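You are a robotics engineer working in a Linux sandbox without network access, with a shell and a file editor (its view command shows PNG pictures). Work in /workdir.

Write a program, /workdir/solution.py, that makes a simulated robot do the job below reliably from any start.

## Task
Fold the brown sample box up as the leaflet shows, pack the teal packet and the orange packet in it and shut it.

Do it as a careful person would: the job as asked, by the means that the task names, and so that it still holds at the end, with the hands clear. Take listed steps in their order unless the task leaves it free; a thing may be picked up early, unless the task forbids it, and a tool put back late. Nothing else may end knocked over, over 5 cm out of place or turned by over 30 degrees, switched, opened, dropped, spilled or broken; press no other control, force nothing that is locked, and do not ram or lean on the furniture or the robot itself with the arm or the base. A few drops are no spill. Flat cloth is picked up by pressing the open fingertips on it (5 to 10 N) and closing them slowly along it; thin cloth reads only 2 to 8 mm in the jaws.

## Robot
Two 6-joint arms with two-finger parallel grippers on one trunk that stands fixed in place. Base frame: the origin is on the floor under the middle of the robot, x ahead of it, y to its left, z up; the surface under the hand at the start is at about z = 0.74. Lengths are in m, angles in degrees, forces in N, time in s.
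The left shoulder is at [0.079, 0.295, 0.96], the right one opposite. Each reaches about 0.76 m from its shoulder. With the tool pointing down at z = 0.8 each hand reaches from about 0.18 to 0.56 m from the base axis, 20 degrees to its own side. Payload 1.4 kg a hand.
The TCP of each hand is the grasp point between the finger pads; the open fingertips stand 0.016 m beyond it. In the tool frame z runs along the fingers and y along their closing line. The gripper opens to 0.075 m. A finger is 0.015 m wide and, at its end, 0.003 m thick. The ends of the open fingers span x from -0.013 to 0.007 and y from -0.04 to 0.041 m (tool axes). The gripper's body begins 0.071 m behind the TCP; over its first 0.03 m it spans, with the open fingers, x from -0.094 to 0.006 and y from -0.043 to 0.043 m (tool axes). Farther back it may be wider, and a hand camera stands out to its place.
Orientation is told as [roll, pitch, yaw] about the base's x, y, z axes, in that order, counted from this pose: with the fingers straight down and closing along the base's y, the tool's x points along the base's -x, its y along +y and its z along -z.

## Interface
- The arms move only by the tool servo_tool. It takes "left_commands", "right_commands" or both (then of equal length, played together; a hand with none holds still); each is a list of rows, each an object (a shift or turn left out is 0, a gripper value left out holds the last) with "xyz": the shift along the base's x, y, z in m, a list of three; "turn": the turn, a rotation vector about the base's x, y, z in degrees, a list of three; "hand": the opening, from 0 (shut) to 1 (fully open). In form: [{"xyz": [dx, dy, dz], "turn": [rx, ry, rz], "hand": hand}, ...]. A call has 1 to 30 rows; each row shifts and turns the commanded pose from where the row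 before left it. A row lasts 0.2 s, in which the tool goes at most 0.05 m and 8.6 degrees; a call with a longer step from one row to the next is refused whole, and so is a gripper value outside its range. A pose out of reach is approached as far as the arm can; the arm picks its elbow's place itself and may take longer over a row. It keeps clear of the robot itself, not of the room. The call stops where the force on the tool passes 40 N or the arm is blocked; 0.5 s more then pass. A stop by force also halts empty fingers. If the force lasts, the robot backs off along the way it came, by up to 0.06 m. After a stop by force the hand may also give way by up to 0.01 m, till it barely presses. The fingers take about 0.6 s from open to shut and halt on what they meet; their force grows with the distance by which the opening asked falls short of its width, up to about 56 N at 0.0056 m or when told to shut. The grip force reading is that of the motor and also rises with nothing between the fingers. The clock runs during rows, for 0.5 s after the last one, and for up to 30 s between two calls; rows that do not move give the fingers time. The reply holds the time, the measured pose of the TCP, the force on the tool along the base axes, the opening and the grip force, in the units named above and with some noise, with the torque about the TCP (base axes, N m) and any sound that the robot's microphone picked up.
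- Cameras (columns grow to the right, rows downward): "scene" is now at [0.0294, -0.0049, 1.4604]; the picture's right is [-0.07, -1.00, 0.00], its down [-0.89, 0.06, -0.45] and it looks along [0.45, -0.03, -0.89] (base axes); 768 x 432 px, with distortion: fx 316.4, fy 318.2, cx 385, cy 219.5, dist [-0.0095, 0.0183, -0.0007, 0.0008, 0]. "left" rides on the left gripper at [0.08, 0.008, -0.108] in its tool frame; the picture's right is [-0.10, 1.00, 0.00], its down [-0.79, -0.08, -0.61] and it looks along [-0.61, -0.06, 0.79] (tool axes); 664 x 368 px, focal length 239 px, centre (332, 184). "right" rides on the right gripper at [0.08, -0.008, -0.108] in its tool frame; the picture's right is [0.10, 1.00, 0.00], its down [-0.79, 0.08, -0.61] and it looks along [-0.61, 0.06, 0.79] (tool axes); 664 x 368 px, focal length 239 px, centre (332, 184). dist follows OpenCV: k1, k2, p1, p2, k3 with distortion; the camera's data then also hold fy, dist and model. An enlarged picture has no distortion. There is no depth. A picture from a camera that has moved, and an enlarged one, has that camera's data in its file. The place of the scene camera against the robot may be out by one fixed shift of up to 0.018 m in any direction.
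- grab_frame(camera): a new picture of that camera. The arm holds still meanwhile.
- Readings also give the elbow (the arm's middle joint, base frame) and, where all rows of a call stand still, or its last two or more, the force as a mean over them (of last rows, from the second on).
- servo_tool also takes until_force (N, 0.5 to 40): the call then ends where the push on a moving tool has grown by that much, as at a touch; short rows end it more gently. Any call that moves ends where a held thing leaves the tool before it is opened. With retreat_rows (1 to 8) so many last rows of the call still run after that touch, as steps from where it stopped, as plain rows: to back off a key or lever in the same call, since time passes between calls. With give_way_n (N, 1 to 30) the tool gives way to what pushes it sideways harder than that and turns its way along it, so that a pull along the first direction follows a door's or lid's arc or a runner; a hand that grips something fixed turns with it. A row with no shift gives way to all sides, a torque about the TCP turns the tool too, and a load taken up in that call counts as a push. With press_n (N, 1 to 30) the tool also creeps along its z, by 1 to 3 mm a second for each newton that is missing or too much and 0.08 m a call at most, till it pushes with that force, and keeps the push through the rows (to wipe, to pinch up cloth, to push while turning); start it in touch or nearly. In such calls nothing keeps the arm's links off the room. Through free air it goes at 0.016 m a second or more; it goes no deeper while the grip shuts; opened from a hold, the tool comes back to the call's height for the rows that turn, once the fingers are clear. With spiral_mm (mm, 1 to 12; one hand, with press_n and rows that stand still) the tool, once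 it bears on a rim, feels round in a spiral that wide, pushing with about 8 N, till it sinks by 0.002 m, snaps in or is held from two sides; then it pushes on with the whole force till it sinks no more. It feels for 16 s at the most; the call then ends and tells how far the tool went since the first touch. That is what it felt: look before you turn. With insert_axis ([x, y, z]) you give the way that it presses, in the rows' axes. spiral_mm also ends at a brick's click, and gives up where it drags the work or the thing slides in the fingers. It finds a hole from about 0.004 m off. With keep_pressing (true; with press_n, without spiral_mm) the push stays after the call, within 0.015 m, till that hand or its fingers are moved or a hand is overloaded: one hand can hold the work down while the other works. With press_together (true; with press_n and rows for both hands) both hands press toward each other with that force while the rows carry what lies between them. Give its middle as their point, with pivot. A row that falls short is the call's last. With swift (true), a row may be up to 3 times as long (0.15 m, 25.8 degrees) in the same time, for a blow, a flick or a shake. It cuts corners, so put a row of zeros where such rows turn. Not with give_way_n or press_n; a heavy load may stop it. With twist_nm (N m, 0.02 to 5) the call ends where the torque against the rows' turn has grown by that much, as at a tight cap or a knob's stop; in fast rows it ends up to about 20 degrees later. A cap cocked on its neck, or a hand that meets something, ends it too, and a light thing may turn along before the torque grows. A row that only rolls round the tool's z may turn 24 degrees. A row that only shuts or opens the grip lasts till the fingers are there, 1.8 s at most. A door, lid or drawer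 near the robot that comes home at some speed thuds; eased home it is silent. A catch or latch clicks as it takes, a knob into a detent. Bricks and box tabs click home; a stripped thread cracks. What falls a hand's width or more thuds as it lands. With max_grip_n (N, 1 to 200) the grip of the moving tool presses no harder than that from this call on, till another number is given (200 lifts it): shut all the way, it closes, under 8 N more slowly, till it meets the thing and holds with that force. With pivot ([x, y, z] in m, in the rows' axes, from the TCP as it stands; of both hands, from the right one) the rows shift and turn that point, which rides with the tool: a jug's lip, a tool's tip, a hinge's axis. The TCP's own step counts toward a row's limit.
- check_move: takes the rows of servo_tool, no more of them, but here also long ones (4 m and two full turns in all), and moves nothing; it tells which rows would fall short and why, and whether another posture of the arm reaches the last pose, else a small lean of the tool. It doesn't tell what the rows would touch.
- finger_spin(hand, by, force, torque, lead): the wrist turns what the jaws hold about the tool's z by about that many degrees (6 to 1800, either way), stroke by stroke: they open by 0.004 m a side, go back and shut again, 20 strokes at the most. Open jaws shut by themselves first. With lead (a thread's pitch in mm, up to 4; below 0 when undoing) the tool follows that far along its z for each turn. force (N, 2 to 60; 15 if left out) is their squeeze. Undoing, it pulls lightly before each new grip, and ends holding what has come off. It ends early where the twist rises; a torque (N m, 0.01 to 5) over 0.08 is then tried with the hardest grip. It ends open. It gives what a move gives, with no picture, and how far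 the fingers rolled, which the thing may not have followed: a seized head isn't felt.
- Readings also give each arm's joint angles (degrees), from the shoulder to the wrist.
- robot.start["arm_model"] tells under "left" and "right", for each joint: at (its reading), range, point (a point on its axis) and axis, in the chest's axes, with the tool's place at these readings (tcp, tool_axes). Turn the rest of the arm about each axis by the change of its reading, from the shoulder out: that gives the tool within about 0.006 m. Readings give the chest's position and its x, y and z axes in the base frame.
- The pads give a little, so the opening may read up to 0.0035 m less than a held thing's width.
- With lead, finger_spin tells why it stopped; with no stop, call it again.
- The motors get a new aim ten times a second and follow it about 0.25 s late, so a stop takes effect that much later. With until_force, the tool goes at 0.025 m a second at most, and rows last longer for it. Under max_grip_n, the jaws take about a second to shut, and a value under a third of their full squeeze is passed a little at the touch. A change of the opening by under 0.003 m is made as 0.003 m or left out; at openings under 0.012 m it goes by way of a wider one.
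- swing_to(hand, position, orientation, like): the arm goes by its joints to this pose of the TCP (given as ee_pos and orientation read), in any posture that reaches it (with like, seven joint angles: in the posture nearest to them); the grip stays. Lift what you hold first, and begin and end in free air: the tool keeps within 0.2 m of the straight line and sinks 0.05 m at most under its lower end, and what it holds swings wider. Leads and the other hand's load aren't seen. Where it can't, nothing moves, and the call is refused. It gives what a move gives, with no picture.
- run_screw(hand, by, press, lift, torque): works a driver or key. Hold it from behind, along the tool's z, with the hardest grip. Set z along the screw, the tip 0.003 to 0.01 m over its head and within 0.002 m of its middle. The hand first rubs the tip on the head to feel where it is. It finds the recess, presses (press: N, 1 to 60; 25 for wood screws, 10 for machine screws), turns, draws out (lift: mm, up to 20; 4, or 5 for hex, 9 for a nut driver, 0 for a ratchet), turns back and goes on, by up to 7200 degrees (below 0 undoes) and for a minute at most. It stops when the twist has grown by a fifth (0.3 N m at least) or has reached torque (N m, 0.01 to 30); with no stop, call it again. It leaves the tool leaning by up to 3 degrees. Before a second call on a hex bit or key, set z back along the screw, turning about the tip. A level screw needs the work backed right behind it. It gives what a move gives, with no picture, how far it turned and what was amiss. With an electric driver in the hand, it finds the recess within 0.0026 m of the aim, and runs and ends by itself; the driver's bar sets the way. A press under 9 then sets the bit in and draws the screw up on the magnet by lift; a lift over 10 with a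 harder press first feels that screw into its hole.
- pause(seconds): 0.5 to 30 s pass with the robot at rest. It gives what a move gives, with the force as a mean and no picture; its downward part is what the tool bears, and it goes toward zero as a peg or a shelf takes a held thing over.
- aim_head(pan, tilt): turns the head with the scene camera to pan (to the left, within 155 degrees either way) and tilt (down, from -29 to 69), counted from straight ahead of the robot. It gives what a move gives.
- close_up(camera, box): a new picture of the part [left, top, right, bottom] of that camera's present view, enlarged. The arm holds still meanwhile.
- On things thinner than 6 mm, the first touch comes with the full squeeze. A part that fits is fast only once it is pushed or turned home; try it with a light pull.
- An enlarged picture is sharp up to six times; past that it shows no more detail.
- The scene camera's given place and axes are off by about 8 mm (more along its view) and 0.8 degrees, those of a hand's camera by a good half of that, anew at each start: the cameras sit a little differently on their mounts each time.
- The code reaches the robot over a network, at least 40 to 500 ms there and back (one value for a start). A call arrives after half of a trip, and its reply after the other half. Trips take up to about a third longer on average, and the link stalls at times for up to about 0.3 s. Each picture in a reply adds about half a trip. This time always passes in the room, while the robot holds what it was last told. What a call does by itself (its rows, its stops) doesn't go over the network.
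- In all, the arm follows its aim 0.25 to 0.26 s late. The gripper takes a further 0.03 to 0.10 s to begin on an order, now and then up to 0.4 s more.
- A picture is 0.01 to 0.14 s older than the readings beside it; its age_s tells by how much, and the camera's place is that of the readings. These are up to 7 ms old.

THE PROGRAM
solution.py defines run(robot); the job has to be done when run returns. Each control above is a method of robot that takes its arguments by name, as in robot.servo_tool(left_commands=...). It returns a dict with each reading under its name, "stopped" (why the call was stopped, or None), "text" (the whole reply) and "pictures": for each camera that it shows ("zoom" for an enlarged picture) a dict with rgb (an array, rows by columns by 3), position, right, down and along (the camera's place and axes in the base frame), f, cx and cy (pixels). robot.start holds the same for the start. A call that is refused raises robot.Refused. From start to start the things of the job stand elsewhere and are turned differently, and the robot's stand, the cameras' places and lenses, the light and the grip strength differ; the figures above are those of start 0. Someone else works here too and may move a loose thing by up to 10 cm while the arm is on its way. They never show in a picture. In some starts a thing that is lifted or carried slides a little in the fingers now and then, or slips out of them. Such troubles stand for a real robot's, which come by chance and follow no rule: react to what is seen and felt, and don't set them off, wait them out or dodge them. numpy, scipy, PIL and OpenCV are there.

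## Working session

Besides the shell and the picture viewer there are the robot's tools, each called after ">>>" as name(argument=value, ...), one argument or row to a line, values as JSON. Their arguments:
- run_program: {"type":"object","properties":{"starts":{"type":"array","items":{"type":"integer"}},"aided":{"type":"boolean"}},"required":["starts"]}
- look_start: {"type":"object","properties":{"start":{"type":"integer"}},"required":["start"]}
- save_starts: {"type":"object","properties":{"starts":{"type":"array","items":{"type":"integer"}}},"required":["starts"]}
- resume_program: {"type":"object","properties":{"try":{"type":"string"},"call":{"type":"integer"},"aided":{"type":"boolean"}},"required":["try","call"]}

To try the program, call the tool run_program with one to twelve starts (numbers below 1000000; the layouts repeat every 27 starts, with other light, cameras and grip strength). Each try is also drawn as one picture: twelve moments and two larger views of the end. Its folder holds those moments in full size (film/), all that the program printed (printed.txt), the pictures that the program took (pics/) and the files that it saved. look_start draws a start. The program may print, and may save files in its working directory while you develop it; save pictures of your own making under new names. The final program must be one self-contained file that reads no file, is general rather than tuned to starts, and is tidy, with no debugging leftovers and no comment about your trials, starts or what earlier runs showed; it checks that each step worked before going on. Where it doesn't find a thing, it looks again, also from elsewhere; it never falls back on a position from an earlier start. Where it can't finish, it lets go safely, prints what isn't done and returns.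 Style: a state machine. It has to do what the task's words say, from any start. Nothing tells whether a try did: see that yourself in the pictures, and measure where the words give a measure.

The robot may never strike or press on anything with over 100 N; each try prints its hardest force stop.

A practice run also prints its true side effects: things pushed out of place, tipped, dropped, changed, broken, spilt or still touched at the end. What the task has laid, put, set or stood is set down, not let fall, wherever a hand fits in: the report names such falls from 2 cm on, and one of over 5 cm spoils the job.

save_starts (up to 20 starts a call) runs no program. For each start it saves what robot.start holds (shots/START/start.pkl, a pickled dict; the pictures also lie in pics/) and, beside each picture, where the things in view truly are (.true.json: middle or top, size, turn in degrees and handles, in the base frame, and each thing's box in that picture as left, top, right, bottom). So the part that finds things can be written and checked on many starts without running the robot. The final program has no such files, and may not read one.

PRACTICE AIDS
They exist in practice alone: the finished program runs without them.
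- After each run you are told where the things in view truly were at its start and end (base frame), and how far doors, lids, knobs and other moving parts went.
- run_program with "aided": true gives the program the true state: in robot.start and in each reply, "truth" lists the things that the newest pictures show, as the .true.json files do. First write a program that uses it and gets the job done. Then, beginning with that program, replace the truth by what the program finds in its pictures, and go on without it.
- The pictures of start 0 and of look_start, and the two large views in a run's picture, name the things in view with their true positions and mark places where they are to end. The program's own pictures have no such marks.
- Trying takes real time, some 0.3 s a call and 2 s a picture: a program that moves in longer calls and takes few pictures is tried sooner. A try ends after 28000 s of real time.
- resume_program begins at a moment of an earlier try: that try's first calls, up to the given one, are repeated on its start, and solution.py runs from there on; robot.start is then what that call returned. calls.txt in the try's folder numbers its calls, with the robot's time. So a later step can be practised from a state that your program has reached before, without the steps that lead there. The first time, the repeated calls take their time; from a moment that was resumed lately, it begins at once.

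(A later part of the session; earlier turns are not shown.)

```bash
cd /workdir && cat src/h_work.py
```

```text
# ---------------------------------------------------------------- skills

CAMERA_IN_TOOL = np.array([0.08, 0.0, -0.108])
SIGHT_IN_TOOL = unit([-0.3, 0.0, 0.95])
PARKED = {side: np.array([45.0 * side, 10, 95, 74, 0, 5 * side]) for side in (1, -1)}
LEAN_ON = 8 * MM
PRESS_ON = 14 * MM
BEAR_DOWN = 26 * MM
FIRM = 24
GENTLY = 0.12
SLIP = 1.1
CRAMPED = 0.3
RECOGNISED = 0.27
TABLE_TOP = [[x, y, TABLE] for x in (0.22, 0.75) for y in (-0.15, 0.42)]
LID_PARTS = carried_by("back")
SPRUNG_OPEN, SHUT = {"back": 46, "lid": 39, "flap": 56}, {"back": 88, "lid": 88, "flap": 90}
SQUARE_FIRST = [0, -15, 15, -30, 30, -45, 45]
KEPT_SHARE = [0, 15, 60], [0.5, 0.565, 0.6]


class Bench:
    """What is known of the table and the things on it, and the skills that work with them."""

    def __init__(self, robot):
        self.rig = Rig(robot)
        self.left, self.right = self.rig.arms
        self.rng = np.random.default_rng(0)
        self.carton = None
        self.corner = (0.0, -1.0)
        self.things = np.zeros((0, 3))
        self.packets = {}
        self.packed = {}
        self.held = {}
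        self.load = None
        self.unsure = {}
        self.overview = None

    @property
    def locked(self):
        """Whether both tabs of the front wall have been heard to click home."""
        return self.rig.clicks >= 2

    def surroundings(self, arm=None, but=None):
        """All but the carton and the packet named; the other arm counts if this one is given."""
        clouds = [pose(PACKET_DOTS) for colour, pose in self.packets.items() if colour != but]
        found = Obstacles(self.corner, self.things).plus(*clouds)
        other = self.rig.other(arm)
        return found.beside(other, [other.joints], other.width) if arm else found

    def obstacles(self, arm):
        return self.surroundings(arm).plus(self.carton.dots())

    def travel(self, arm, goal, opening=None, obstacles=None):
        """Go through free air to a pose or to joints."""
        arm.drifted(np.zeros(6))
        joints = arm.joints_for(goal) if isinstance(goal, Pose) else goal
        if spare(joints) < 0:
            raise Trouble(f"the {arm.name} arm cannot reach there")
        opening = arm.opening if opening is None else opening
        path = route(arm, joints, obstacles or self.obstacles(arm), max(opening, arm.opening))
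        self.rig.drive({arm: path}, openings={arm: opening})

    def park(self, arm):
        self.travel(arm, PARKED[arm.side], WIDE)

    def reset_aims(self):
        """Bring the raised arms to their parking places by the robot's own move, after which its aims are known."""
        for arm in self.rig.arms:
            self.rig.swing(arm, PARKED[arm.side])

    def lookouts(self, arm, target, obstacles, gap, count, far=0.27):
        """Joints from which the hand's camera has the target in plain sight."""
        found = []
        for _ in range(200 * count):
            R = axes(turn(toward(self.rng.uniform(0, 360)), self.rng.uniform(0, 60)) @ -UP,
                     toward(self.rng.uniform(0, 360)))
            ahead = SIGHT_IN_TOOL * self.rng.uniform(0.18, far) + CAMERA_IN_TOOL
            joints = arm.joints_for(Pose(target - R @ ahead, R))
            if spare(joints) > 6 and (R @ SIGHT_IN_TOOL)[2] < -0.55 and obstacles.gap(arm, joints, WIDE) > gap:
                found.append(joints)
                if len(found) == count:
                    break
        return found

    def stand_by(self, arm):
        """Take the hand to its own side of the carton, where its camera looks at it."""
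        middle = self.carton.at(0, 0, 25)
        options = self.lookouts(arm, middle, self.obstacles(arm), 0.03, 60, far=0.33)

        def cost(joints):
            beside = (arm.side * (hand_skin(arm.pose_of(joints), WIDE) - middle)[:, 1]).min()
            return 3000 * max(0.0, 0.12 - beside) + np.abs(joints - arm.wanted).max()

        if options:
            self.travel(arm, min(options, key=cost), WIDE)
        else:
            self.park(arm)

    def close_view(self, points):
        """An enlarged picture of these points from the scene camera."""
        pixels = self.overview.project(points)[0]
        middle, size = (pixels.max(0) + pixels.min(0)) / 2, self.overview.size
        half = min(max(((np.ptp(pixels, axis=0) + 30) / size).max(), 0.2), 1.0) * size / 2
        middle = np.clip(middle, half, size - half)
        return self.rig.view("scene", [*(middle - half), *(middle + half)])

    def views(self):
        return [self.close_view(self.carton.corners())] + [self.rig.view(arm.name) for arm in self.rig.arms]

    def look(self, **doubt):
        """Measure the carton anew, and with it how far the hands are off and where nearby packets lie."""
        views = self.views()
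        fit = self.measure(views, doubt)
        if fit.match < RECOGNISED:
            raise Trouble("the carton does not look as it should")
        self.carton, self.unsure = fit.carton, {}
        for arm, drift in zip(self.rig.arms, fit.drifts[1:]):
            arm.drifted(drift)
        self.packets = {colour: find_packet(views[0], colour) or pose for colour, pose in self.packets.items()}

    def measure(self, views, doubt):
        """The best fit of the carton, which may have tipped onto its back wall or off it unless it is held."""
        if any(self.held.values()) and self.carton.tilt > 5:
            return measured(self.carton, views, {"shift": 0.012, "turn": 5, **doubt})
        creeping = {name: 1.2 for name in (("back", "lid") if self.locked else SIDES) if self.carton.angles[name] > 20}
        guesses = [self.carton] if self.held else self.postures()
        return max((measured(guess, views, {**creeping, **doubt} if guess.tilt < 5 else {**doubt, "back": 0})
                    for guess in guesses), key=lambda fit: fit.evidence)

    def postures(self):
        """The ways in which the carton can rest by itself."""
        if self.carton.angles["back"] > 70:
            return [self.carton.laid().bent(angles) for angles in (SHUT if self.carton.gape > 16 else {}, SPRUNG_OPEN)]
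        return [self.carton.resting(tipped) for tipped in {False, self.carton.angles["back"] > 20}]

    def confirm(self, **doubt):
        """A last look from close by; returns the small motion by which the carton lies off where it was thought."""
        expected = self.carton
        self.look(**doubt)
        distance, angle = self.carton.pose.apart(expected.pose)
        if distance > 0.025 or angle > 12:
            raise Trouble("the carton has moved")
        return self.carton.laid().pose @ expected.laid().pose.inverse()

    def search(self, near):
        """Views in which to seek a thing that was last known there: from the head, then from the hands."""
        for arm in self.rig.arms:
            self.park(arm)
        yield self.close_view([near + 0.17 * toward(way) for way in range(0, 360, 90)])
        yield self.close_view(TABLE_TOP)
        for spot in [near, self.carton.at(0, 0), *(self.carton.at(*170 * toward(way)) for way in range(0, 360, 60))]:
            for arm in self.rig.arms:
                for joints in self.lookouts(arm, spot, self.obstacles(arm), 0.03, 1, far=0.35):
                    self.travel(arm, joints)
                    yield self.rig.view(arm.name)
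                    self.park(arm)

    def make_way(self, arm, postures, swept=NOTHING):
        """Take the other hand, if it is idle, out of the way of these postures and of what they move."""
        other = self.rig.other(arm)
        zones = (Obstacles(self.corner).beside(arm, postures, AJAR), 0.05), (Obstacles(self.corner, swept), ROOMY)
        if other not in self.held and any(zone.gap(other, other.joints, other.width) < room for zone, room in zones):
            self.park(other)

    def take(self, pinch, plan):
        """Close the fingers on the panel, after a last look; returns the plan fitted to where the carton lies."""
        arm = pinch.arm
        self.make_way(arm, pinch.sweep(self.carton, plan), np.vstack([carton.dots() for carton in through(plan, 15)]))
        self.travel(arm, pinch.entry(self.carton, plan[0]).back(RUN_UP), AJAR)
        motion = self.confirm(**{pinch.name: 3})
        plan = [carton.moved(motion) for carton in plan]
        pose = pinch.entry(self.carton, plan[0])
        if min(spare(arm.joints_for(pose.back(way))) for way in (0, RUN_UP)) < -0.5:
            raise Trouble(f"the {pinch.name} has moved out of reach")
        self.rig.follow(arm, [pose.back(RUN_UP)])
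        self.rig.settle(arm, 2 * MM)
        self.rig.follow(arm, [pose])
        self.rig.settle(arm)
        self.held[arm] = pinch
        if not self.rig.hold(arm, 200, PINCHED, 2 * MM):
            self.unsure = {pinch.name: 30}
            raise Trouble(f"the {arm.name} fingers did not close on the {pinch.name}")
        self.carton = plan[0]
        return plan

    def grasp(self, options, plan):
        """Take the pinch, out of these, that best leads the carton through the plan."""
        rated = best_pinch(options, plan, self.surroundings(), self.carton)
        return self.take(feasible(rated, f"pinch the {options[0].name}"), plan)

    def lead(self, arm, *cartons, press=LEAN_ON, pace=0.6):
        """Bring the carton by the pinched panel through these states, leaning on the table."""
        states = through([self.carton, *cartons], 8)
        poses = [self.held[arm].on(carton) + -press * UP for carton in states]
        try:
            self.rig.follow(arm, poses, pace)
        except Trouble:
            self.carton = states[np.argmin([np.dot(pose.apart(arm.pose), [500, 1]) for pose in poses])]
            raise
        self.carton = states[-1]

    def let_go(self, *arms, opening=AJAR):
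        for arm in arms:
            if arm in self.held:
                if self.held.pop(arm):
                    self.rig.grip(arm, opening)
                self.withdraw(arm, -arm.goal.R[:, 2] * RUN_UP)

    def withdraw(self, arm, shift):
        """Move the tool that way from where it is, bending aside where the arm does not reach."""
        here = Pose(arm.pose.p, arm.goal.R)
        ends = [Pose(here.p + shift + aside * 0.4 * np.linalg.norm(shift) * way, turn(way, aside * angle) @ here.R)
                for aside in (0, 0.5, 1) for angle in (0, 15) for way in BALL if way @ shift > -MM]
        end, _ = easiest(ends, lambda pose, _: spare(arm.joints_for(pose)), 3.0)
        self.rig.follow(arm, [end or here])

    def overbend(self, arm, plan, most, dwell, press=LEAN_ON):
        """Hold the pinched panel well past its place, as far as there is room, so that it springs back to there."""
        pinch, last = self.held[arm], plan[-1]
        for angle in np.arange(last.angles[pinch.name], most + 1, 2):
            if best_pinch([pinch], [plan[-1], last.bent({pinch.name: angle})], self.surroundings(arm))[1] < 0.05:
                break
            last = last.bent({pinch.name: angle})
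        self.unsure = dict.fromkeys(carried_by(pinch.name), 40)
        self.lead(arm, *plan[1:], last, press=press)
        if dwell:
            self.rig.wait(dwell)
        rest = last.angles[pinch.name] * np.interp(dwell, *KEPT_SHARE)
        self.lead(arm, last.bent({pinch.name: rest + 11}), press=press)
        self.lead(arm, self.carton.laid(), press=0)
        self.let_go(arm)
        self.carton = self.carton.bent({pinch.name: rest})
        self.stand_by(arm)
        self.look(**dict.fromkeys(carried_by(pinch.name), 8))

    def wall_pinches(self, arm, name):
        """Pinches on a side wall that keep above the packets, and above the table where the wall leans far out."""
        out = 29 if self.packed or self.carton.angles[name] < 45 else 23
        return pinches(arm, name, [out], [0, -25, 25], SQUARE_FIRST)

    def carry(self, goal, suits=lambda carton: False):
        """Bring the carton by a side wall to that place, or to one that suits, with as many grips as it takes."""
        walls = [self.wall_pinches(arm, name) for arm in (self.right, self.left) for name in SIDES
                 if self.carton.angles[name] > 30]
        for _ in range(6):
            ways = [(options, between(self.carton, Carton(goal.pose, self.carton.angles), share))
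                    for share in (1.0, 0.7, 0.4, 0.2) for options in walls]
            way, score = easiest(ways, lambda way, _: best_pinch(*way, self.surroundings(), self.carton, 0.6)[1], 0.6)
            if score < FEASIBLE:
                spots = [(x, y, 19.5 if self.packed else 1.5) for x in (0, -30, 30) for y in (0, -25, 25)]
                self.drag(self.rig.arms, spots, capped((goal.pose.p - self.carton.pose.p) * [1, 1, 0], 0.07))
            else:
                arm = way[0][0].arm
                self.lead(arm, *self.grasp(*way)[1:], press=2 * MM)
                self.let_go(arm)
                self.look()
            distance, angle = self.carton.pose.apart(goal.pose)
            if distance < 0.025 and angle < 8 or suits(self.carton):
                return
        raise Trouble("the carton could not be brought into place")

    def room(self, cartons):
        """A rating of how far the carton, in each of these states, keeps from the other things."""
        swept = np.vstack([carton.dots()[::3] for carton in cartons])
        return cKDTree(self.surroundings().points).query(swept, distance_upper_bound=0.05)[0].min() / ROOMY

    def best_place(self, rate, yaws):
        """The nearest place on the table where the carton is rated well even if it lies a little askew."""
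        def rating(place, floor):
            score = (place.dots().mean(0)[:2] - self.corner - 0.02).min() / 0.02
            if score > floor:
                score = min(score, self.room(between(self.carton, place, size=15)[1:]))
            for askew in (-3, 3):
                if score > max(floor, 0.0):
                    score = min(score, rate(place.moved(Pose.about(place.pose.p, UP, askew))))
            return score

        yaws = [yaw for yaw in yaws if abs(yaw + 140 - wrap(self.carton.yaw + 140)) < 172]
        stations = itertools.product((0.38, 0.42, 0.46), self.corner[1] + steps(0.08, 0.28, 0.041), yaws)
        places = sorted((Carton.lying(*place, self.carton.angles) for place in stations),
                        key=lambda place: np.dot(place.pose.apart(self.carton.pose), [500, 1]))
        return easiest(places, rating, 0.8)

    def arrange(self, rate, yaws=range(-210, -59, 15)):
        """Bring the carton to where the next step is rated well enough; tells whether it lies so now."""
        for wanted in (0.65, 0.4, FEASIBLE):
            here = rate(self.carton)
            if here >= wanted:
                return True
            place, score = self.best_place(rate, yaws)
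            if score > max(here + 0.1, FEASIBLE):
                self.carry(place, lambda carton: rate(carton) >= wanted)
        return rate(self.carton) >= FEASIBLE

    def prepare(self, ways, **where):
        """Arrange the carton for one of the ways, each some pinches and what gives their plan, and take hold.

        Returns the arm and the plan.
        """
        def rate(options, plan, carton):
            score = best_pinch(options, plan, self.surroundings(), carton, 0.9)[1]
            return min(score, max(CRAMPED, self.room(plan[1:]))) if score > CRAMPED else score

        def best(carton):
            return easiest(ways, lambda way, _: rate(way[0], way[1](carton), carton), 0.9)

        self.arrange(lambda carton: best(carton)[1], **where)
        options, plan_for = feasible(best(self.carton), f"pinch the {ways[0][0][0].name}")
        return options[0].arm, self.grasp(options, plan_for(self.carton))

    def team_up(self, team, **where):
        """Arrange the carton for the two strokes that team picks on it, and return them."""
        self.arrange(lambda carton: team(carton)[1], **where)
        return feasible(team(self.carton), "bring both hands to the carton")

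    def begin(self, stroke, frame, swept=NOTHING):
        """Bring the hand to the start of a stroke."""
        self.make_way(stroke.arm, stroke.sweep(frame), swept)
        self.travel(stroke.arm, *stroke.on(frame)[0])
        self.held[stroke.arm] = None

    def pin(self, stroke, frame, press=PRESS_ON):
        """From the start of a pin's stroke, press on the thing."""
        arm, (pose, _) = stroke.arm, stroke.on(frame)[0]
        self.rig.follow(arm, [pose])
        self.rig.settle(arm, 2 * MM)
        self.press_down(arm, press)

    def press_down(self, arm, depth):
        """Aim fingertips that hover over a thing so far under its top, or less where the arm is stiff."""
        self.rig.follow(arm, [arm.goal + -(HOVER * MM + min(depth, arm.depth_for(FIRM))) * UP], GENTLY)

    def slide(self, arms, frame, spots, shift, around, own=NOTHING, press=PRESS_ON):
        """Push a thing, with its own points, along the table under the fingertips of an arm, which is returned."""
        ends = [(frame + way, around.plus(own + way)) for way in (0 * shift, shift)]
        rated = easiest(pins(arms, spots, (0, 15, 28, 42, 55)),
                        lambda pin, floor: min(pin.rate(*end, floor) for end in ends))
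        stroke = feasible(rated, "slide a thing that has to be moved")
        self.begin(stroke, frame, np.vstack([own + part * shift for part in (0.5, 1)]))
        self.pin(stroke, frame, press)
        self.rig.follow(stroke.arm, [stroke.arm.goal + SLIP * shift], 0.3)
        self.let_go(stroke.arm)
        return stroke.arm

    def drag(self, arms, spots, shift):
        """Slide the carton under fingertips on one of these spots (mm) of its base."""
        before = self.carton
        arm = self.slide(arms, before.pose, spots, shift, self.surroundings(), before.dots())
        self.carton = before.moved(Pose(0.85 * shift))
        self.stand_by(arm)
        self.look()
```

```bash
cd /workdir && sed -n 430,846p src/i_job.py
```

```text
            push, hold = feasible(self.wing_team(name, self.carton), f"fold the {name} flat")
            tipped = self.carton.resting(True)
            self.begin(hold, tipped.frames["back"])
            poses = [pose for pose, _ in hold.on(tipped.frames["back"])]
            self.rig.follow(hold.arm, poses, 0.2)
            self.press_down(hold.arm, BEAR_DOWN)
            self.carton = tipped
            self.begin(push, tipped.frames["back"])
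            self.look()
            poses = [pose for pose, _ in push.on(self.carton.frames["back"])]
            self.rig.follow(push.arm, poses[:2])
            self.rig.settle(push.arm)
            self.unsure = {name: 30}
            self.rig.insist(push.arm, [*poses[2:], poses[-1] + -5 * MM * UP], most=0.05, within=3.5 * MM)
            self.rig.wait(min(8 * self.tries["square_wing"], 60))
            self.rig.follow(push.arm, poses[::-1], 0.3)
            self.carton = self.carton.bent({name: 93})
            self.let_go(push.arm, hold.arm)
            self.look(**{name: 8})
        return self.decide

    def bend_flap(self):
        return self.bend_on_lid(["flap"], 100, 104, 0, range(-195, 1, 15))

    def bend_lid(self):
        """Lay the back wall on the table and raise the lid from it by a wing, so that its crease gives."""
        def plan_for(carton):
            back = carton.angles["back"]
            tipped = [carton.bent({"lid": angle}).pitched(61.5, back) for angle in (back, 68, back)]
            return [carton, *tipped, carton.bent({"lid": 38, **dict.fromkeys(WINGS, 100)})]

        alongs, leans = np.array([0, 15, -15]), np.array([45, 30, 60, 15, 0, 75])
        ways = [(pinches(arm, name, [19], end * alongs, end * leans), plan_for)
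                for arm in self.rig.arms for name, end in zip(WINGS, (1, -1))]
        arm, plan = self.prepare(ways, yaws=range(-195, 1, 15))
        self.unsure = {"lid": 30}
        self.lead(arm, *plan[1:3])
        self.rig.wait(15)
        self.lead(arm, plan[3], press=5 * MM)
        self.lead(arm, plan[4], press=MM)
        self.let_go(arm)
        self.carton = self.carton.bent({name: plan[0].angles[name] for name in WINGS})
        self.look(lid=10)
        return self.decide

    def locate(self, colour):
        """Find a packet anew, in the box or on the table."""
        for view in self.search(self.packets.get(colour, self.carton.pose).p):
            boxed, lying = boxed_at(view, colour, self.carton), find_packet(view, colour)
            if boxed is not None:
                self.packets.pop(colour, None)
                self.packed[colour] = boxed
                return
            if lying:
                self.packets[colour] = lying
                return
        raise Trouble(f"the {colour} packet is not to be seen")

    def way_onto(self, colour, packet, arm, R, carton):
        """The way down onto a packet with the tool's axes at R to it, the easier of its two frames and the rating."""
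        stroke = Stroke(arm, [(0, 0, 60, 0, 70), (0, 0, 9 - GRIP_DEPTH, 0, 70)], R)
        frames = [packet @ Pose(R=turn(UP, half)) for half in (0, 180)]
        around = self.surroundings(but=colour).plus(carton.dots())
        return stroke, *easiest(frames, lambda frame, floor: stroke.rate(frame, around, floor))

    def grips_on(self, colour, packet):
        """Each arm and tool axes by which the packet can be taken across its width."""
        return [(arm, R) for R in PACKET_GRIPS for arm in self.rig.arms
                if self.way_onto(colour, packet, arm, R, self.carton)[2] > 0.4]

    def way_in(self, carton, options, also=lambda stroke: 2.0):
        """The easiest of these strokes into the box, which may brush its side walls, and its rating."""
        walls = Obstacles(self.corner, self.things).plus(carton.dots(set(HINGES) - set(SIDES)))

        def rate(stroke, floor):
            score = stroke.rate(carton.pose, walls, floor)
            return min(score, also(stroke)) if score > floor else score

        return easiest(options, rate, 0.9)

    def draw_near(self):
        """Slide a packet that is hard to take toward the nearest place where it is easy, or make room for that."""
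        colour = min(self.packets, key=self.order.index)
        packet, around = self.packets[colour], self.surroundings(but=colour).plus(self.carton.dots())
        rest = cKDTree(around.points)

        def rate(shift, _):
            swept = np.vstack([packet(PACKET_CORNERS) + part * shift for part in (0.25, 0.5, 0.75, 1)])
            free = min(rest.query(swept)[0].min(), (swept[:, :2] - self.corner).min()) > 0.012
            return len(self.grips_on(colour, packet + 0.75 * shift)) if free else -1

        shifts = [far * toward(way) for far in steps(0.04, 0.24, 0.041) for way in range(0, 360, 20)]
        shift, count = easiest(shifts, rate, 3)
        if count < 1:
            self.order.reverse()
            self.arrange(lambda carton: cdist(carton.corners(), [packet.p - 0.1 * ACROSS]).min() / 0.1 - 0.8)
        else:
            self.slide(self.rig.arms, packet, [(0, 0, 9)], capped(shift, 0.1), around, press=LEAN_ON)
        return self.decide

    def pack(self):
        """Take the next packet to a free half of the box, which is first put where that is easy."""
        for colour in [colour for colour in COLOURS if colour not in self.packed]:
            self.locate(colour)
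        if not self.packets or set(self.packed) - self.laid:
            return self.decide
        colour, *later = sorted(self.packets, key=self.order.index)
        grips = {colour: self.grips_on(colour, packet) for colour, packet in self.packets.items()}
        if not grips[colour]:
            return self.draw_near
        half = self.free_half(colour)

        def best(carton, colour, half):
            return self.way_in(carton, [setting_down(half, *grip) for grip in grips[colour]],
                               lambda put: self.way_onto(colour, self.packets[colour], put.arm, put.R, carton)[2])

        def rate(carton):
            score = best(carton, colour, half)[1]
            for other in later:
                score = min(score, max(0.5, best(carton, other, -half)[1])) if score > 0.5 and grips[other] else score
            return min(score, max(0.5, self.closing_team(carton)[1])) if score > 0.5 else score

        if not self.arrange(rate, yaws=range(-210, 31, 15)):
            return self.draw_near
        put = best(self.carton, colour, half)[0]
        self.pick_up(colour, *self.way_onto(colour, self.packets[colour], put.arm, put.R, self.carton)[:2])
        self.make_way(put.arm, put.sweep(self.carton.pose))
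        self.bring(put.arm, put.on(self.carton.pose)[0][0])
        self.confirm()
        self.set_down(colour, put)
        return self.decide

    def free_half(self, colour):
        """The half of the box (1 or -1 along its x) that the other packet leaves to this one."""
        taken = [place[0] for other, place in self.packed.items() if other != colour]
        return -1 if sum(taken) > 0 else 1

    def pick_up(self, colour, stroke, frame):
        """Centre the hand over a packet on the table by its own camera, and lift it."""
        arm = stroke.arm
        self.begin(stroke, frame)
        for tolerance in (25 * MM, 6 * MM):
            seen = find_packet(self.rig.view(arm.name), colour)
            if not seen or np.linalg.norm(seen.p - frame.p) > tolerance:
                raise Trouble(f"the {colour} packet is not where it was")
            frame = min((seen @ Pose(R=turn(UP, half)) for half in (0, 180)), key=lambda pose: pose.apart(frame)[1])
            self.rig.follow(arm, [stroke.on(frame)[0][0]])
            self.rig.settle(arm)
        self.lift(colour, arm, stroke.on(frame)[1][0])

    def lift(self, colour, arm, grip):
        """Go down round a packet till the fingertips touch what it lies on, rise a little, take it and raise it."""
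        self.rig.follow(arm, [grip + -13 * MM * UP], 0.2)
        self.rig.follow(arm, [grip + (arm.pose.p[2] - grip.p[2] + 5 * MM) * UP], 0.2)
        self.rig.settle(arm, 2 * MM)
        self.held[arm] = True
        if not self.rig.hold(arm, PACKET_GRIP, PACKET[0], 5 * MM):
            raise Trouble(f"the fingers did not close on the {colour} packet")
        del self.held[arm]
        self.packets.pop(colour, None)
        self.packed.pop(colour, None)
        self.laid.discard(colour)
        self.load = arm, arm.pose
        self.withdraw(arm, 0.055 * UP)

    def bring(self, arm, pose):
        """Travel with a packet in the fingers."""
        obstacles = self.obstacles(arm)
        padded = obstacles.plus(*(obstacles.points + 0.025 * toward(way) for way in range(0, 360, 90)))
        self.travel(arm, pose, None, padded)
        if abs(arm.width - PACKET[0]) > 5 * MM:
            raise Trouble("the packet has left the fingers")

    def set_down(self, colour, put):
        """Lower a packet onto the base of the box, let go and see where it lies."""
        arm, (above, inside, beside, down) = put.arm, (pose for pose, _ in put.on(self.carton.pose))
        for pose in (above, inside):
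            self.rig.follow(arm, [pose], 0.3)
            self.rig.settle(arm, 1.5 * MM)
        self.rig.follow(arm, [beside, down + -4 * MM * UP], GENTLY)
        if arm.pose.p[2] - down.p[2] > PACKET[2] or abs(arm.width - PACKET[0]) > 5 * MM:
            raise Trouble(f"the {colour} packet was not brought down to the base")
        self.rig.grip(arm, arm.width + 7 * MM)
        self.load = None
        self.laid.add(colour)
        self.rig.follow(arm, [beside, inside, above], 0.3)
        self.look()
        self.locate(colour)

    def reseat(self):
        """Take up a packet that has dropped into the box, if the fingers fit round it, and set it down properly."""
        colour = min(set(self.packed) - self.laid)
        self.laid.add(colour)
        x, y, _ = self.packed[colour] / MM
        keys = [(np.clip(x, -25, 25), np.clip(y, 3, 12), z, 0, 60) for z in (80, 19.5 - GRIP_DEPTH)]
        take, score = self.way_in(self.carton, [Stroke(arm, keys, R) for R in PACKET_GRIPS for arm in self.rig.arms])
        if abs(x) < 32 and score > FEASIBLE:
            self.begin(take, self.carton.pose)
            self.confirm()
            (above, _), (grip, _) = take.on(self.carton.pose)
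            self.rig.follow(take.arm, [above])
            self.rig.settle(take.arm)
            half = self.free_half(colour) if len(self.packed) > 1 else math.copysign(1, x)
            self.lift(colour, take.arm, grip)
            self.set_down(colour, setting_down(half, take.arm, take.R))
        return self.decide

    def closing_keys(self, carton):
        """The keys of the hand that cups the lid and back wall, and of the one that stops the box and tucks the flap.

        The second hand's inner finger guides the flap like a shoehorn while its outer finger stops the front wall.
        """
        now = Carton(Pose(), carton.angles)
        back, lid, flap = (carton.angles[name] for name in ("back", "lid", "flap"))

        def cup(back, lid, out, tilt, off=(0, 0)):
            touch = now.bent({"back": back, "lid": lid}).on("lid", 0, 109.6 + out, -3)[1:] / MM
            return 0, *(touch + off + 35 * toward(tilt)[:2]), tilt, 70

        def horn(y, z, tilt):
            return 0, *([y, z] - 9.5 * toward(tilt)[:2]), tilt, 19

        def paddle(angle, off, tilt):
            return horn(*now.bent({"back": 87, "lid": 65, "flap": angle}).on("flap", 0, 262.3, -2)[1:] / MM + off, tilt)

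        stop, hold = (0, -67, 36, 48, 0), cup(89, 63, 58, -34)
        return [(cup(back, lid, 42, -55, (40, 20)), (0, -90, 46, 48, 0)),
                (cup(back, lid, 42, -55, (12, 0)), stop),
                (cup(52, lid + 7, 40, -52), stop),
                (cup(70, lid + 16, 40, -48), stop),
                (cup(90, 56, 42, -45), stop),
                (hold, stop),
                (hold, (0, -100, 46, 48, 0)),
                (hold, paddle(flap, (-22, -6), 0)),
                (hold, paddle(flap, (-8, -9), 0)),
                (hold, paddle(70, (-3, -8), 5)),
                (hold, paddle(90, (-3, -5), 15)),
                (hold, horn(-52, 57, 24)),
                (hold, horn(-46, 52, 24)),
                (cup(89, 68, 62, -30), horn(-47, 51, 32)),
                (cup(89, 79, 62, -26), horn(-48, 50, 42)),
                (cup(89, 82, 62, -25), horn(-70, 79, 42)),
                (cup(89, 91, 62, -22), horn(-90, 80, 42)),
                (cup(89, 86, 60, -22, (15, 45)), horn(-95, 85, 42))]

    def closing_team(self, carton):
        cups, tucks = (strokes(self.rig.arms, keys) for keys in zip(*self.closing_keys(carton)))
        return best_team(cups, tucks, carton.pose, self.surroundings())

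    def shut(self):
        """Bring the lid down with its wings inside, then tuck the flap in behind the front wall."""
        cup, tuck = team = self.team_up(self.closing_team, yaws=range(-210, 31, 15))

        def go(stage, movers=team):
            self.rig.together({stroke.arm: stroke.on(self.carton.pose)[stage] for stroke in movers})
            self.rig.settle(movers[0].arm, 3 * MM)

        for stroke in team:
            self.begin(stroke, self.carton.pose)
        self.confirm()
        go(0)
        self.rig.settle(tuck.arm)
        self.unsure = LID_ASTRAY
        for stage in range(1, 6):
            go(stage)
        self.rig.wait(60)
        go(6, [tuck])
        self.carton = self.carton.bent({"back": 88, "lid": 60})
        for look in range(6):
            go(7, [tuck])
            self.watch_lid()
            excess = self.carton.gape - TUCKING_GAPE
            if excess > 4:
                self.rig.follow(cup.arm, [cup.arm.goal + -min(0.65 * excess, 6) * MM * UP], GENTLY)
            elif look:
                break
        if excess > 7:
            raise Trouble("the lid has not come down far enough")
        self.tuck_in(cup, tuck)
        go(17)
        self.held.clear()
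        self.pressed = False
        self.carton = self.carton.bent(SHUT)
        self.look(back=3, lid=10)
        if self.carton.gape > 16:
            self.unsure = LID_ASTRAY
            raise Trouble("the lid has sprung open")
        return self.decide

    def watch_lid(self, **doubt):
        self.look(back=5, lid=10, **doubt)
        self.unsure = {**LID_ASTRAY, **dict.fromkeys(WINGS, 8)}

    def tuck_in(self, cup, tuck):
        """Push the flap over the front wall and slide it down the finger, which leaves once the flap is seen inside."""
        def key(stroke, stage):
            return stroke.on(self.carton.pose)[stage][0]

        def check(lid, flap):
            self.carton = self.carton.bent({"lid": lid, "flap": flap})
            self.watch_lid(flap=20)
            if self.carton.gape > TUCKING_GAPE + 8:
                raise Trouble("the flap has caught on the finger")
            if self.carton.angles["flap"] - self.carton.gape < 30:
                raise Trouble("the flap does not hang down")

        lengthwise = [self.carton.pose.R @ ALONG, UP]
        self.rig.follow(tuck.arm, [key(tuck, stage) for stage in (8, 9, 10)], 0.25)
        push, press = self.rig.insist(tuck.arm, [key(tuck, 11), key(tuck, 12)], lengthwise, 0.04), np.zeros(3)
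        check(self.carton.angles["lid"], 90)
        for stage, lid in ((13, 66), (14, 76), (14, 78), (14, 78)):
            press = self.rig.insist(cup.arm, [key(cup, stage)], [UP], 0.045, lead=press)
            push = self.rig.insist(tuck.arm, [key(tuck, stage)], lengthwise, 0.04, lead=push)
            check(lid, 105)
            if self.carton.gape < 16:
                break
        if self.carton.gape > 19:
            raise Trouble("the flap does not slide in")
        self.rig.drive({cup.arm: cup.arm.path_through([key(cup, 15) + press / 2], 0.04),
                        tuck.arm: tuck.arm.path_through([key(tuck, 15), key(tuck, 16)], 0.04)}, 0.25)
        self.rig.insist(cup.arm, [key(cup, 16)], [UP], 0.045, 1.5 * MM, press / 2)

    def press_home(self):
        """Press on the seam between lid and front wall, which stops the fingertips where the lid is flush."""
        keys = [(0, -51, 85, 0, 40), (0, -51, 62, 0, 40)]
        ways = [Stroke(arm, keys, turn(ACROSS, lean) @ axes(-UP, toward(spin)))
                for lean in (0, 10, -10) for arm in self.rig.arms for spin in (22, -22, 158, 202)]
        stroke = feasible(best_stroke(ways, self.carton.pose, self.surroundings()), "press the lid home")
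        self.begin(stroke, self.carton.pose)
        self.confirm()
        self.rig.follow(stroke.arm, [stroke.on(self.carton.pose)[0][0]])
        self.rig.settle(stroke.arm)
        self.rig.follow(stroke.arm, [stroke.arm.goal + -(36 * MM + LEAN_ON) * UP], GENTLY)
        self.let_go(stroke.arm)
        self.pressed = True
        self.carton = self.carton.bent({"lid": 180 - self.carton.angles["back"]})
        self.look(lid=5)
        return self.decide

    def finish(self):
        """With the hands clear, see that the box stays shut."""
        for arm in self.rig.arms:
            self.stand_by(arm)
        self.rig.wait(3)
        self.look(back=3, lid=6)
        for arm in self.rig.arms:
            self.park(arm)
        return self.decide if self.lacking() else None

    def free_hands(self):
        """Set down what is held, let go and take the hands away."""
        if self.load and abs(self.load[0].width - PACKET[0]) < 5 * MM:
            arm, place = self.load
            self.withdraw(arm, max(0.0, place.p[2] + 0.07 - arm.pose.p[2]) * UP)
            with suppress(Trouble):
                self.bring(arm, place + 0.04 * UP)
            self.withdraw(arm, (place.p[2] - 3 * MM - arm.pose.p[2]) * UP)
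            self.held[arm] = True
        self.load = None
        for arm, pinch in self.held.items():
            if isinstance(pinch, Pinch) and arm.width > MM and self.carton.tilt > 2:
                with suppress(Trouble):
                    self.lead(arm, self.carton.resting(False), press=0)
        for arm in sorted(self.held, key=lambda arm: bool(self.held[arm])):
            self.let_go(arm, opening=WIDE if arm.width > 6 * MM else AJAR)
            self.rig.grip(arm, max(arm.opening, AJAR))
            self.withdraw(arm, 0.05 * UP)
        for arm in sorted(self.rig.arms, key=lambda arm: -arm.pose.p[2]):
            self.park(arm)

    def recover(self):
        """After trouble: free the hands and see afresh how the carton lies."""
        if not self.calibrated:
            return self.survey
        self.free_hands()
        self.reset_aims()
        loose = [name for name in (LID_PARTS if self.locked else HINGES) if self.carton.angles[name] > 20]
        doubt = {**dict.fromkeys(loose, 2), **self.unsure}
        self.overview = self.rig.view("scene")
        self.carton = max((self.spot(guess, doubt) for guess in self.postures()), key=lambda fit: fit.evidence).carton
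        for arm in self.rig.arms:
            self.stand_by(arm)
        self.look(**doubt)
        if self.locked or self.carton.angles["inner"] > 85:
            self.carton = self.carton.bent(FOLDED_FRONT)
        return self.decide

    def give_up(self):
        with suppress(Trouble):
            self.free_hands()
        undone = [state.__name__.replace("_", " ") for state in self.lacking()] if self.calibrated else ["anything"]
        print("Not done:", ", ".join(undone or ["the last check"]))

    def step(self, state):
        """Run one state, unless it has been tried too often, and return the next."""
        name = state.__name__
        self.tries[name] += 1
        if self.tries[name] > MOST_TRIES.get(name, 12):
            return self.give_up()
        try:
            following = state()
        except (Trouble, ValueError) as trouble:
            print(f"{name}: {trouble}")
            for arm in self.rig.arms:
                arm.mishaps.append(arm.joints)
            return self.recover
        if name not in MOST_TRIES:
            for arm in self.rig.arms:
                arm.mishaps.clear()
        return following


def run(robot):
    job = Job(robot)
    state = job.survey
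    while state:
        state = job.step(state)
```

```bash
cd /workdir && cat src/c_model.py && cat dev/x_ear.py && cat dev/build.py
```

```text
# ---------------------------------------------------------------- the carton

HALF = 1.5 * MM


class Panel:
    """One flat part of the blank. Its outline (mm) starts and ends at its hinge."""

    def __init__(self, parent, outward, outline):
        self.parent = parent
        self.outline = np.array([[x, y, 0.0] for x, y in outline]) * MM
        self.pivot = (self.outline[0] + self.outline[-1]) / 2
        self.outward = np.array([*outward, 0.0])
        self.axis = np.cross(self.outward, UP)
        hull = cv2.convexHull(np.float32(outline))[:, 0] * MM
        along = np.roll(hull, -1, 0) - hull
        self.normals = along[:, ::-1] * [1, -1] / np.linalg.norm(along, axis=1)[:, None]
        self.offsets = (self.normals * hull).sum(1)
        low, high = self.outline.min(0), self.outline.max(0)
        grid = np.array([[x, y, 0.0] for x in steps(low[0], high[0], 7 * MM) for y in steps(low[1], high[1], 7 * MM)])
        rim = [steps(a, b, 5 * MM) for a, b in zip(self.outline, self.outline[1:])]
        self.dots = np.vstack([grid[self.covers(grid, -MM)], *rim])

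    def covers(self, flat, rim=0.0):
        return (flat[:, :2] @ self.normals.T - self.offsets).max(1) < rim


def blank():
    """The blank with x to its right, y toward the lid and the middle of the base at the origin."""
    def even(half):
        return half + [(-x, y) for x, y in half[::-1]]

    panels = {"base": Panel(None, (0, 0), even([(71.5, -61.5), (71.5, 61.5)]))}
    for s, tag in ((1, "+"), (-1, "-")):
        def sided(points):
            return [(s * x, y) for x, y in points]

        side = "side" + tag
        panels[side] = Panel("base", (s, 0), sided([(71.5, -58.3), (118.5, -58.3), (118.5, 58.3), (71.5, 58.3)]))
        panels["front ear" + tag] = Panel(side, (0, -1), sided(
            [(74.1, -58.3), (74.1, -117.6), (106.5, -117.6), (116.8, -98), (116.8, -58.3)]))
        panels["back ear" + tag] = Panel(side, (0, 1), sided(
            [(74.1, 58.3), (74.1, 114), (106.8, 114), (116.8, 94), (116.8, 58.3)]))
    panels["front"] = Panel("base", (0, -1), even([(72.6, -61.5), (72.6, -109.6)]))
    panels["top"] = Panel("front", (0, -1), even([(68.3, -109.6), (68.3, -116.5)]))
    panels["inner"] = Panel("top", (0, -1), even(
        [(65.3, -116.5), (65.3, -161.5), (56, -161.5), (54, -164.5), (23.5, -164.5), (21.5, -161.5)]))
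    panels["back"] = Panel("base", (0, 1), even([(71.1, 61.5), (71.1, 109.6)]))
    panels["lid"] = Panel("back", (0, 1), even([(67.2, 109.6), (67.2, 222.7)]))
    panels["flap"] = Panel("lid", (0, 1), even([(61.5, 222.7), (50.6, 262.3)]))
    for s, tag in ((1, "+"), (-1, "-")):
        panels["wing" + tag] = Panel("lid", (s, 0), [(s * x, y) for x, y in [
            (67.2, 115.8), (74.2, 117.4), (83.2, 123.4), (93.3, 136.4), (106.5, 160.5), (106.5, 200.7), (67.2, 216)]])
    return panels


PANELS = blank()
NAMES = list(PANELS)
HINGES = NAMES[1:]
SIDES, WINGS = ["side+", "side-"], ["wing+", "wing-"]
EARS = ["back ear-", "back ear+", "front ear-", "front ear+"]
SLOTS = [np.array([[s * 20.7, -57, 0], [s * 57, -57, 0], [s * 57, -52.4, 0], [s * 20.7, -52.4, 0]]) * MM
         for s in (1, -1)]


def carried_by(name):
    """The panel and all that hangs on it."""
    found = [name]
    for other in NAMES:
        if PANELS[other].parent in found:
            found.append(other)
    return found


class Carton:
    """Where the base lies and how far (degrees) each crease is folded."""

    def __init__(self, pose, angles=None):
        self.pose = pose
        self.angles = {**dict.fromkeys(HINGES, 0.0), **(angles or {})}
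        self.frames = {"base": pose}
        for name in HINGES:
            panel = PANELS[name]
            self.frames[name] = self.frames[panel.parent] @ Pose.about(panel.pivot, panel.axis, self.angles[name])

    @classmethod
    def lying(cls, x, y, yaw, angles=None):
        return cls(Pose([x, y, TABLE + HALF], turn(UP, yaw)), angles)

    @property
    def yaw(self):
        return heading(self.pose.R[:, 0])

    @property
    def tilt(self):
        return math.degrees(math.acos(min(1.0, self.pose.R[2, 2])))

    @property
    def gape(self):
        """How far (degrees) the lid stands above the level of the base."""
        return 180 - self.angles["back"] - self.angles["lid"]

    def bent(self, angles):
        return Carton(self.pose, {**self.angles, **angles})

    def moved(self, motion):
        return Carton(motion @ self.pose, self.angles)

    def at(self, x, y, z=0.0):
        return self.on("base", x, y, z)

    def on(self, name, x, y, z=0.0):
        """The place in the room of a point (mm) given on the flat blank."""
        return self.frames[name](np.array([x, y, z]) * MM)

    def hinge(self, name):
        """The middle and the axis of a crease in the room."""
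        return self.frames[name](PANELS[name].pivot), self.frames[name].R @ PANELS[name].axis

    def corners(self, names=NAMES):
        return np.vstack([self.frames[n](PANELS[n].outline) for n in names])

    def dots(self, names=NAMES):
        return np.vstack([self.frames[n](PANELS[n].dots) for n in names])

    def pitched(self, y, degrees):
        """Tipped about the line across the blank at y (mm); above 0 the front rises."""
        return self.moved(Pose.about(self.at(0, y), -self.pose.R[:, 0], degrees))

    def laid(self):
        return Carton.lying(*self.pose.p[:2], self.yaw, self.angles)

    def resting(self, tipped):
        """On the table with its back crease where it is: on its base, or tipped onto its back wall."""
        flat = self.laid()
        flat = flat.moved(Pose((self.at(0, 61.5) - flat.at(0, 61.5)) * [1, 1, 0]))
        return flat.pitched(61.5, self.angles["back"]) if tipped else flat


def between(start, end, share=1.0, size=20.0):
    """Cartons along the way from one to another, some millimetres or degrees apart."""
    spin = twist_of(end.pose.R @ start.pose.R.T)
    a, b = (np.array(list(carton.angles.values())) for carton in (start, end))
    distance, angle = start.pose.apart(end.pose)
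    span = max(distance / MM / 2, angle, np.abs(b - a).max(), 1.0)
    return [Carton(Pose(start.pose.p + (end.pose.p - start.pose.p) * t, twist(spin * t) @ start.pose.R),
                   dict(zip(HINGES, a + (b - a) * t))) for t in steps(0, share, size / span)]


def through(cartons, size=20.0):
    return cartons[:1] + [c for a, b in zip(cartons, cartons[1:]) for c in between(a, b, size=size)[1:]]
_cs=Job.check_swing
_meas=measured
LAST=[None]
def measured(e,views,doubt):
    f=_meas(e,views,doubt);LAST[0]=f;return f
def check_swing(s,arm):
    p=s.carton;name=s.held[arm].name;t0=time.process_time()
    try: _cs(s,arm)
    finally:
        f=LAST[0];t=true_carton(s.rig.robot,p) if not 0 else p
        say('SWING',name,'plan',round(p.angles[name]),'seen',round(wrap(f.carton.yaw-p.yaw)),'true',round(wrap(t.yaw-p.yaw)),'ear',round(t.angles[name]),'tilt',round(t.tilt,1),'side',round(t.angles[PANELS[name].parent]),f'm={f.match:.2f}','cpu',round(time.process_time()-t0,1))
Job.check_swing=check_swing
#!/usr/bin/env python3
"""build.py [final] [truth] [ck=FILE] [goto=STATE] [stop=STATE] [x=EXTRA.py]"""
import sys,glob,base64,zlib
a=dict((x.split('=')+[True])[:2] for x in sys.argv[1:])
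s=''.join(open(f).read() for f in sorted(glob.glob('/workdir/src/*.py')))
if 'final' not in a:
    r=[]
    for c in a['ck'].split(',') if 'ck' in a else []:
        d,n=c.split('/');d=glob.glob(f'/workdir/runs/{d}*')[0];f=glob.glob(f'{d}/ck_{int(n):04d}*')[-1]
        t=[float(l.split()[1]) for l in open(d+'/calls.txt') if l.split()[0]==n][0];print(f,t)
        r.append((t,base64.b64encode(zlib.compress(open(f,'rb').read())).decode()))
    s+=f"\nMAXT={a.get('maxt',3)}\nRESUME={r!r}\nGOTO={a.get('goto')!r}\nSTOP={a.get('stop')!r}\n"+open('/workdir/dev/harness.py').read()
    if 'x' in a: s+='\n'+open(a['x']).read()
compile(s,'solution.py','exec');open('/workdir/solution.py','w').write(s)
```

```bash
cd /workdir && ls runs/106_start161 | head -30; ls runs | tail -20; cat dev/harness.py | head -120; grep -n "def turn_ear" -A22 src_v1/*.py | head -60
```

```text
cal.pkl
calls.txt
ck_0006_calibrate.pkl
ck_0049_first_side.pkl
ck_0060_first_side.pkl
ck_0083_square_side.pkl
ck_0083_turn_round.pkl
ck_0127_turn_round.pkl
ck_0164_first_side.pkl
ck_0182_square_side.pkl
ck_0206_turn_ear.pkl
ck_0231_recover.pkl
ck_0246_turn_ear.pkl
ck_0302_turn_ear.pkl
ck_0341_recover.pkl
ck_0356_turn_ear.pkl
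ck_0408_turn_ear.pkl
ck_0432_recover.pkl
ck_0447_turn_ear.pkl
ck_0486_turn_ear.pkl
ck_0529_recover.pkl
ck_0544_turn_ear.pkl
ck_0582_raise_front.pkl
film
film.png
log.txt
obs_0060.pkl
obs_0065.pkl
obs_0083.pkl
obs_0088.pkl
099_start138
099_start139
099_start140
099_start154
099_start158
099_start161
100_start161
101_start161
102_start161
103_start129
104_start129
105_start129
106_start110
106_start111
106_start112
106_start127
106_start134
106_start161
106_start74
106_start77


# ======================= dev harness
import pickle, sys, types, base64, zlib, traceback, io, time
Arm.drift=np.zeros(6);Arm.mishaps=[]
_print=print;LOGF=[None]
def print(*a,loud=False,**k):
    if LOGF[0]: _print(*a,file=LOGF[0],flush=True)
    if loud or not LOGF[0]: _print(*a,**k)
np.set_printoptions(precision=3, suppress=True, linewidth=220)
TN={'side+':'right side','side-':'left side','front ear+':'right front ear','front ear-':'left front ear','back ear+':'right back ear','back ear-':'left back ear','front':'front wall','top':'wall top','inner':'inner wall','back':'back wall','lid':'lid','flap':'lid flap','wing+':'right lid wing','wing-':'left lid wing'}
SHORT={n:''.join(w[0] for w in n.rstrip('+-').split())+(n[-1] if n[-1] in '+-' else '') for n in HINGES};SHORT['flap']='fl'
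_m=types.ModuleType('sol');sys.modules['sol']=_m
for _k,_v in list(globals().items()):
    if isinstance(_v,type) and _v.__module__==Pose.__module__ and _k!='Pose': _v.__module__='sol';setattr(_m,_k,_v)
Pose.__module__='sol';_m.Pose=Pose
def _getstate(v): return {k:x for k,x in v.__dict__.items() if k not in('tint','card','layers')}
def _setstate(v,d):
    v.__dict__.update(d)
    pic={'rgb':v.rgb,'right':v.R[:,0],'down':v.R[:,1],'along':v.R[:,2],'position':v.position,'f':v.f[0],'fy':v.f[1],'cx':v.middle[0]+.5,'cy':v.middle[1]+.5}
    w=View(pic,v.grey);v.tint,v.card,v.layers=w.tint,w.card,w.layers
View.__getstate__=_getstate;View.__setstate__=_setstate
class Spy:
    def __init__(s,robot,n=0,truth=None):
        s.robot,s.n,s.truth,s.start,s.Refused=robot,n,truth or {},robot.start,robot.Refused;s.fresh=set();s.last=robot.start;s.see(robot.start)
    def see(s,r):
        if 'truth' in r: s.fresh=set()
        for o in r.get('truth',[]): k=o['name'].replace('brown sample box ','');s.truth[k]=o;s.fresh.add(k)
    def __getattr__(s,name):
        def f(**a):
            r=getattr(s.robot,name)(**a);s.n+=1;s.see(r)
            if 'left_ee_pos' in r: s.last=r
            extra=[l for l in r['text'].split('\n') if any(w in l.lower() for w in('sound','click','thud','reach','short','stop','heard')) and 'stops so far' not in l]
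            if r['stopped'] or extra: print('   !!',s.n,name,[e.replace('hand out of reach, approached as far as the arm can','OOR')[:150 if 'reach' in e else 70] for e in extra] or r['stopped'])
            return r
        return f
def true_carton(spy,guess):
    T=spy.truth
    if 'brown sample box' not in T: return guess
    ang={n:T[t]['now'] if t in T else guess.angles[n] for n,t in TN.items()}
    b=T['brown sample box'];A=[np.zeros(3)];B=[np.array(b['centre'])];a=[];bb=[]
    for n in('side+','side-','front','back'):
        if TN[n] in spy.fresh:
            o=T[TN[n]];A.append(PANELS[n].pivot);B.append(np.array(o['pivot']));a.append(PANELS[n].axis*.08);bb.append(np.array(o['axis'])*.08)
    if len(A)<3: return Carton.lying(*b['centre'][:2],b['yaw'],ang)
    A,B=np.array(A),np.array(B)
    R=Rotation.align_vectors(np.vstack([B-B.mean(0),bb]),np.vstack([A-A.mean(0),a]))[0].as_matrix()
    p=B.mean(0)-R@A.mean(0)
    if b['tilt']<.7 and p[2]<.7425: return Carton.lying(*p[:2],heading(R[:,0]),ang)
    return Carton(Pose(p,R),ang)
def tell(c): return f"({c.pose.p[0]*1e3:.0f},{c.pose.p[1]*1e3:.0f}) yaw {c.yaw:.1f} "+(f'tilt {c.tilt:.0f} ' if c.tilt>.5 else '')+' '.join(f'{SHORT[n]}={a:.0f}' for n,a in c.angles.items() if abs(a)>1.5 and not(c.angles['inner']>93 and n[0] in 'sfti' and n!='flap' or c.angles['back']>25 and 'ear' in n))
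JOB=[None]
def T(): return tell(true_carton(JOB[0].rig.robot,JOB[0].carton)) if JOB[0].rig.robot.truth and JOB[0].carton else ''
def say(*a): print(f' [{JOB[0].rig.robot.n}]',*a)
def after(cls,name,f):
    old=getattr(cls,name)
    def new(self,*a,**k):
        r=old(self,*a,**k);f(self,r,*a,**k);return r
    new.__name__=name;setattr(cls,name,new)
_pi=Pinch.__init__
def pi(s,arm,name,out,along,lean,flip): _pi(s,arm,name,out,along,lean,flip);s.choice=(out,int(along),int(lean),flip)
Pinch.__init__=pi
_take=Bench.take
def take(s,r,*a,**k): say('pinch',r.arm.name,r.name,r.choice);return _take(s,r,*a,**k)
Bench.take=take
_carry=Bench.carry
def carry(s,goal,*a): say('carry to',goal.pose.p[:2],round(goal.yaw));_carry(s,goal,*a)
Bench.carry=carry
after(Rig,'wait',lambda s,r,t:t>1 and say('held',t,T()))
after(Rig,'squeeze',lambda s,r,arm,o,f:say('squeezed',o,arm.width,s.robot.last[arm.name+'_grip_force'],[round(true_carton(s.robot,JOB[0].carton).angles[n],1) for n in('front','top','inner')]))
after(Rig,'insist',lambda s,r,arm,p,*a,**k:say('insist',((arm.pose.p-p[-1].p)@JOB[0].carton.pose.R/MM).round(),'lead',round(np.linalg.norm(arm.goal.p-p[-1].p)/MM),T()))
def _cal_done(c):
    v=c.state*c.DOUBT
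    print('  cal',len(c.sightings),'L',v[:6].round(1),(v[6:9]*1e3).round(1),'R',v[12:18].round(1),(v[18:21]*1e3).round(1),'head',(v[24:27]*1e3).round(1),'miss',np.linalg.norm(c.misfit(c.state)[33:].reshape(-1,6),axis=1).round(1))
CAL=[None]
after(Job,'calibrate',lambda s,r:(_cal_done(CAL[0]),say('blank',tell(s.carton),'| T',T()),pickle.dump((CAL[0].sightings,CAL[0].state,true_carton(s.rig.robot,s.carton)),open('cal.pkl','wb'))))
def hands(job):
    for a in job.rig.arms:
        print('    ',a.name[0],'err',((a.pose.p-a.goal.p)*1e3).round(1),np.degrees(twist_of(a.pose.R@a.goal.R.T)).round(1),'w',a.width,'F',job.rig.robot.last[a.name+'_contact_force'])
def diff(c,t,names=()):
    d=(c.pose.p-t.pose.p)*1e3
    return f'{d[0]:.1f} {d[1]:.1f} {wrap(c.yaw-t.yaw):.1f}'+(f' TILT {c.tilt:.0f}/{t.tilt:.0f}' if abs(c.tilt-t.tilt)>2 else '')+''.join(f' {SHORT[n]}={c.angles[n]:.0f}/{t.angles[n]:.0f}' for n in HINGES if n in names or abs(c.angles[n]-t.angles[n])>3.5)
_measure=Job.measure
def measure(job,views,doubt):
    spy=job.rig.robot;t=true_carton(spy,job.carton);e=job.carton
    pickle.dump((views,e,(doubt,),{'locked':job.locked,'held':[bool(h) for h in job.held.values()]},t,set(spy.fresh)),open(f'obs_{spy.n:04d}.pkl','wb'))
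    fit=_measure(job,views,doubt);d=fit.carton.pose.apart(e.pose)
    tips=' '.join(v.arm.name[0]+str(((v.arm.chain(v.joints+v.arm.errors+q)[3].p-v.arm.chain(v.joints+v.arm.errors)[3].p)*1e3).round().astype(int)).replace(' ',',') for v,q in zip(views[1:],fit.drifts[1:]) if np.abs(q).max()>.05)
    if spy.truth: print(f' [{spy.n}] look m={fit.match:.2f}/{fit.count:.0f} moved {d[0]*1e3:.0f},{d[1]:.0f} err',diff(fit.carton,t,[n for n in doubt if doubt[n]>3]),tips)
    else: print(f' [{spy.n}] look m={fit.match:.2f}/{fit.count:.0f} moved {d[0]*1e3:.0f},{d[1]:.0f}',tell(fit.carton),tips)
    return fit
Job.measure=measure
_cal=Calibration.__init__
def cal_init(s,rig,carton):
    _cal(s,rig,carton);CAL[0]=s
Calibration.__init__=cal_init
TRUE0=[None]
def save(job,label):
    spy=job.rig.robot;job.rig.robot=None;ov=job.overview
    if ov is not None:
        job.overview=types.SimpleNamespace(**{k:getattr(ov,k) for k in('camera','position','R','f','middle','size')})
    pickle.dump((job,label,spy.n,spy.truth),open(f'ck_{spy.n:04d}_{label}.pkl','wb'));job.rig.robot=spy;job.overview=ov
    print(f"=== {spy.n} t={spy.last['time_s']:.0f} real={time.time()-T0:.0f} {label}",T())
def load(robot):
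    job,label,n,truth=pickle.loads(zlib.decompress(base64.b64decode(min(RESUME,key=lambda r:abs(r[0]-robot.start['time_s']))[1])));job.rig.robot=Spy(robot,n,truth)
    ov=View.__new__(View);ov.__dict__.update(job.overview.__dict__);job.overview=ov
    fresh=Job(robot)
    if 'laid' not in job.__dict__: job.laid=set(job.packed)
    for a in job.rig.arms: a.mishaps=list(a.mishaps)
    for k,v in fresh.__dict__.items(): job.__dict__.setdefault(k,v)
    for k,v in fresh.rig.__dict__.items(): job.rig.__dict__.setdefault(k,v)
    return job,label
T0=time.time()
def run(robot):
    LOGF[0]=open('log.txt','w')
    if RESUME and robot.start['time_s']>0: job,label=load(robot);state=getattr(job,GOTO or label)
    else: job=Job(Spy(robot));state=job.survey
    JOB[0]=job;trail=[];troubles=0
    try:
        while state:
```

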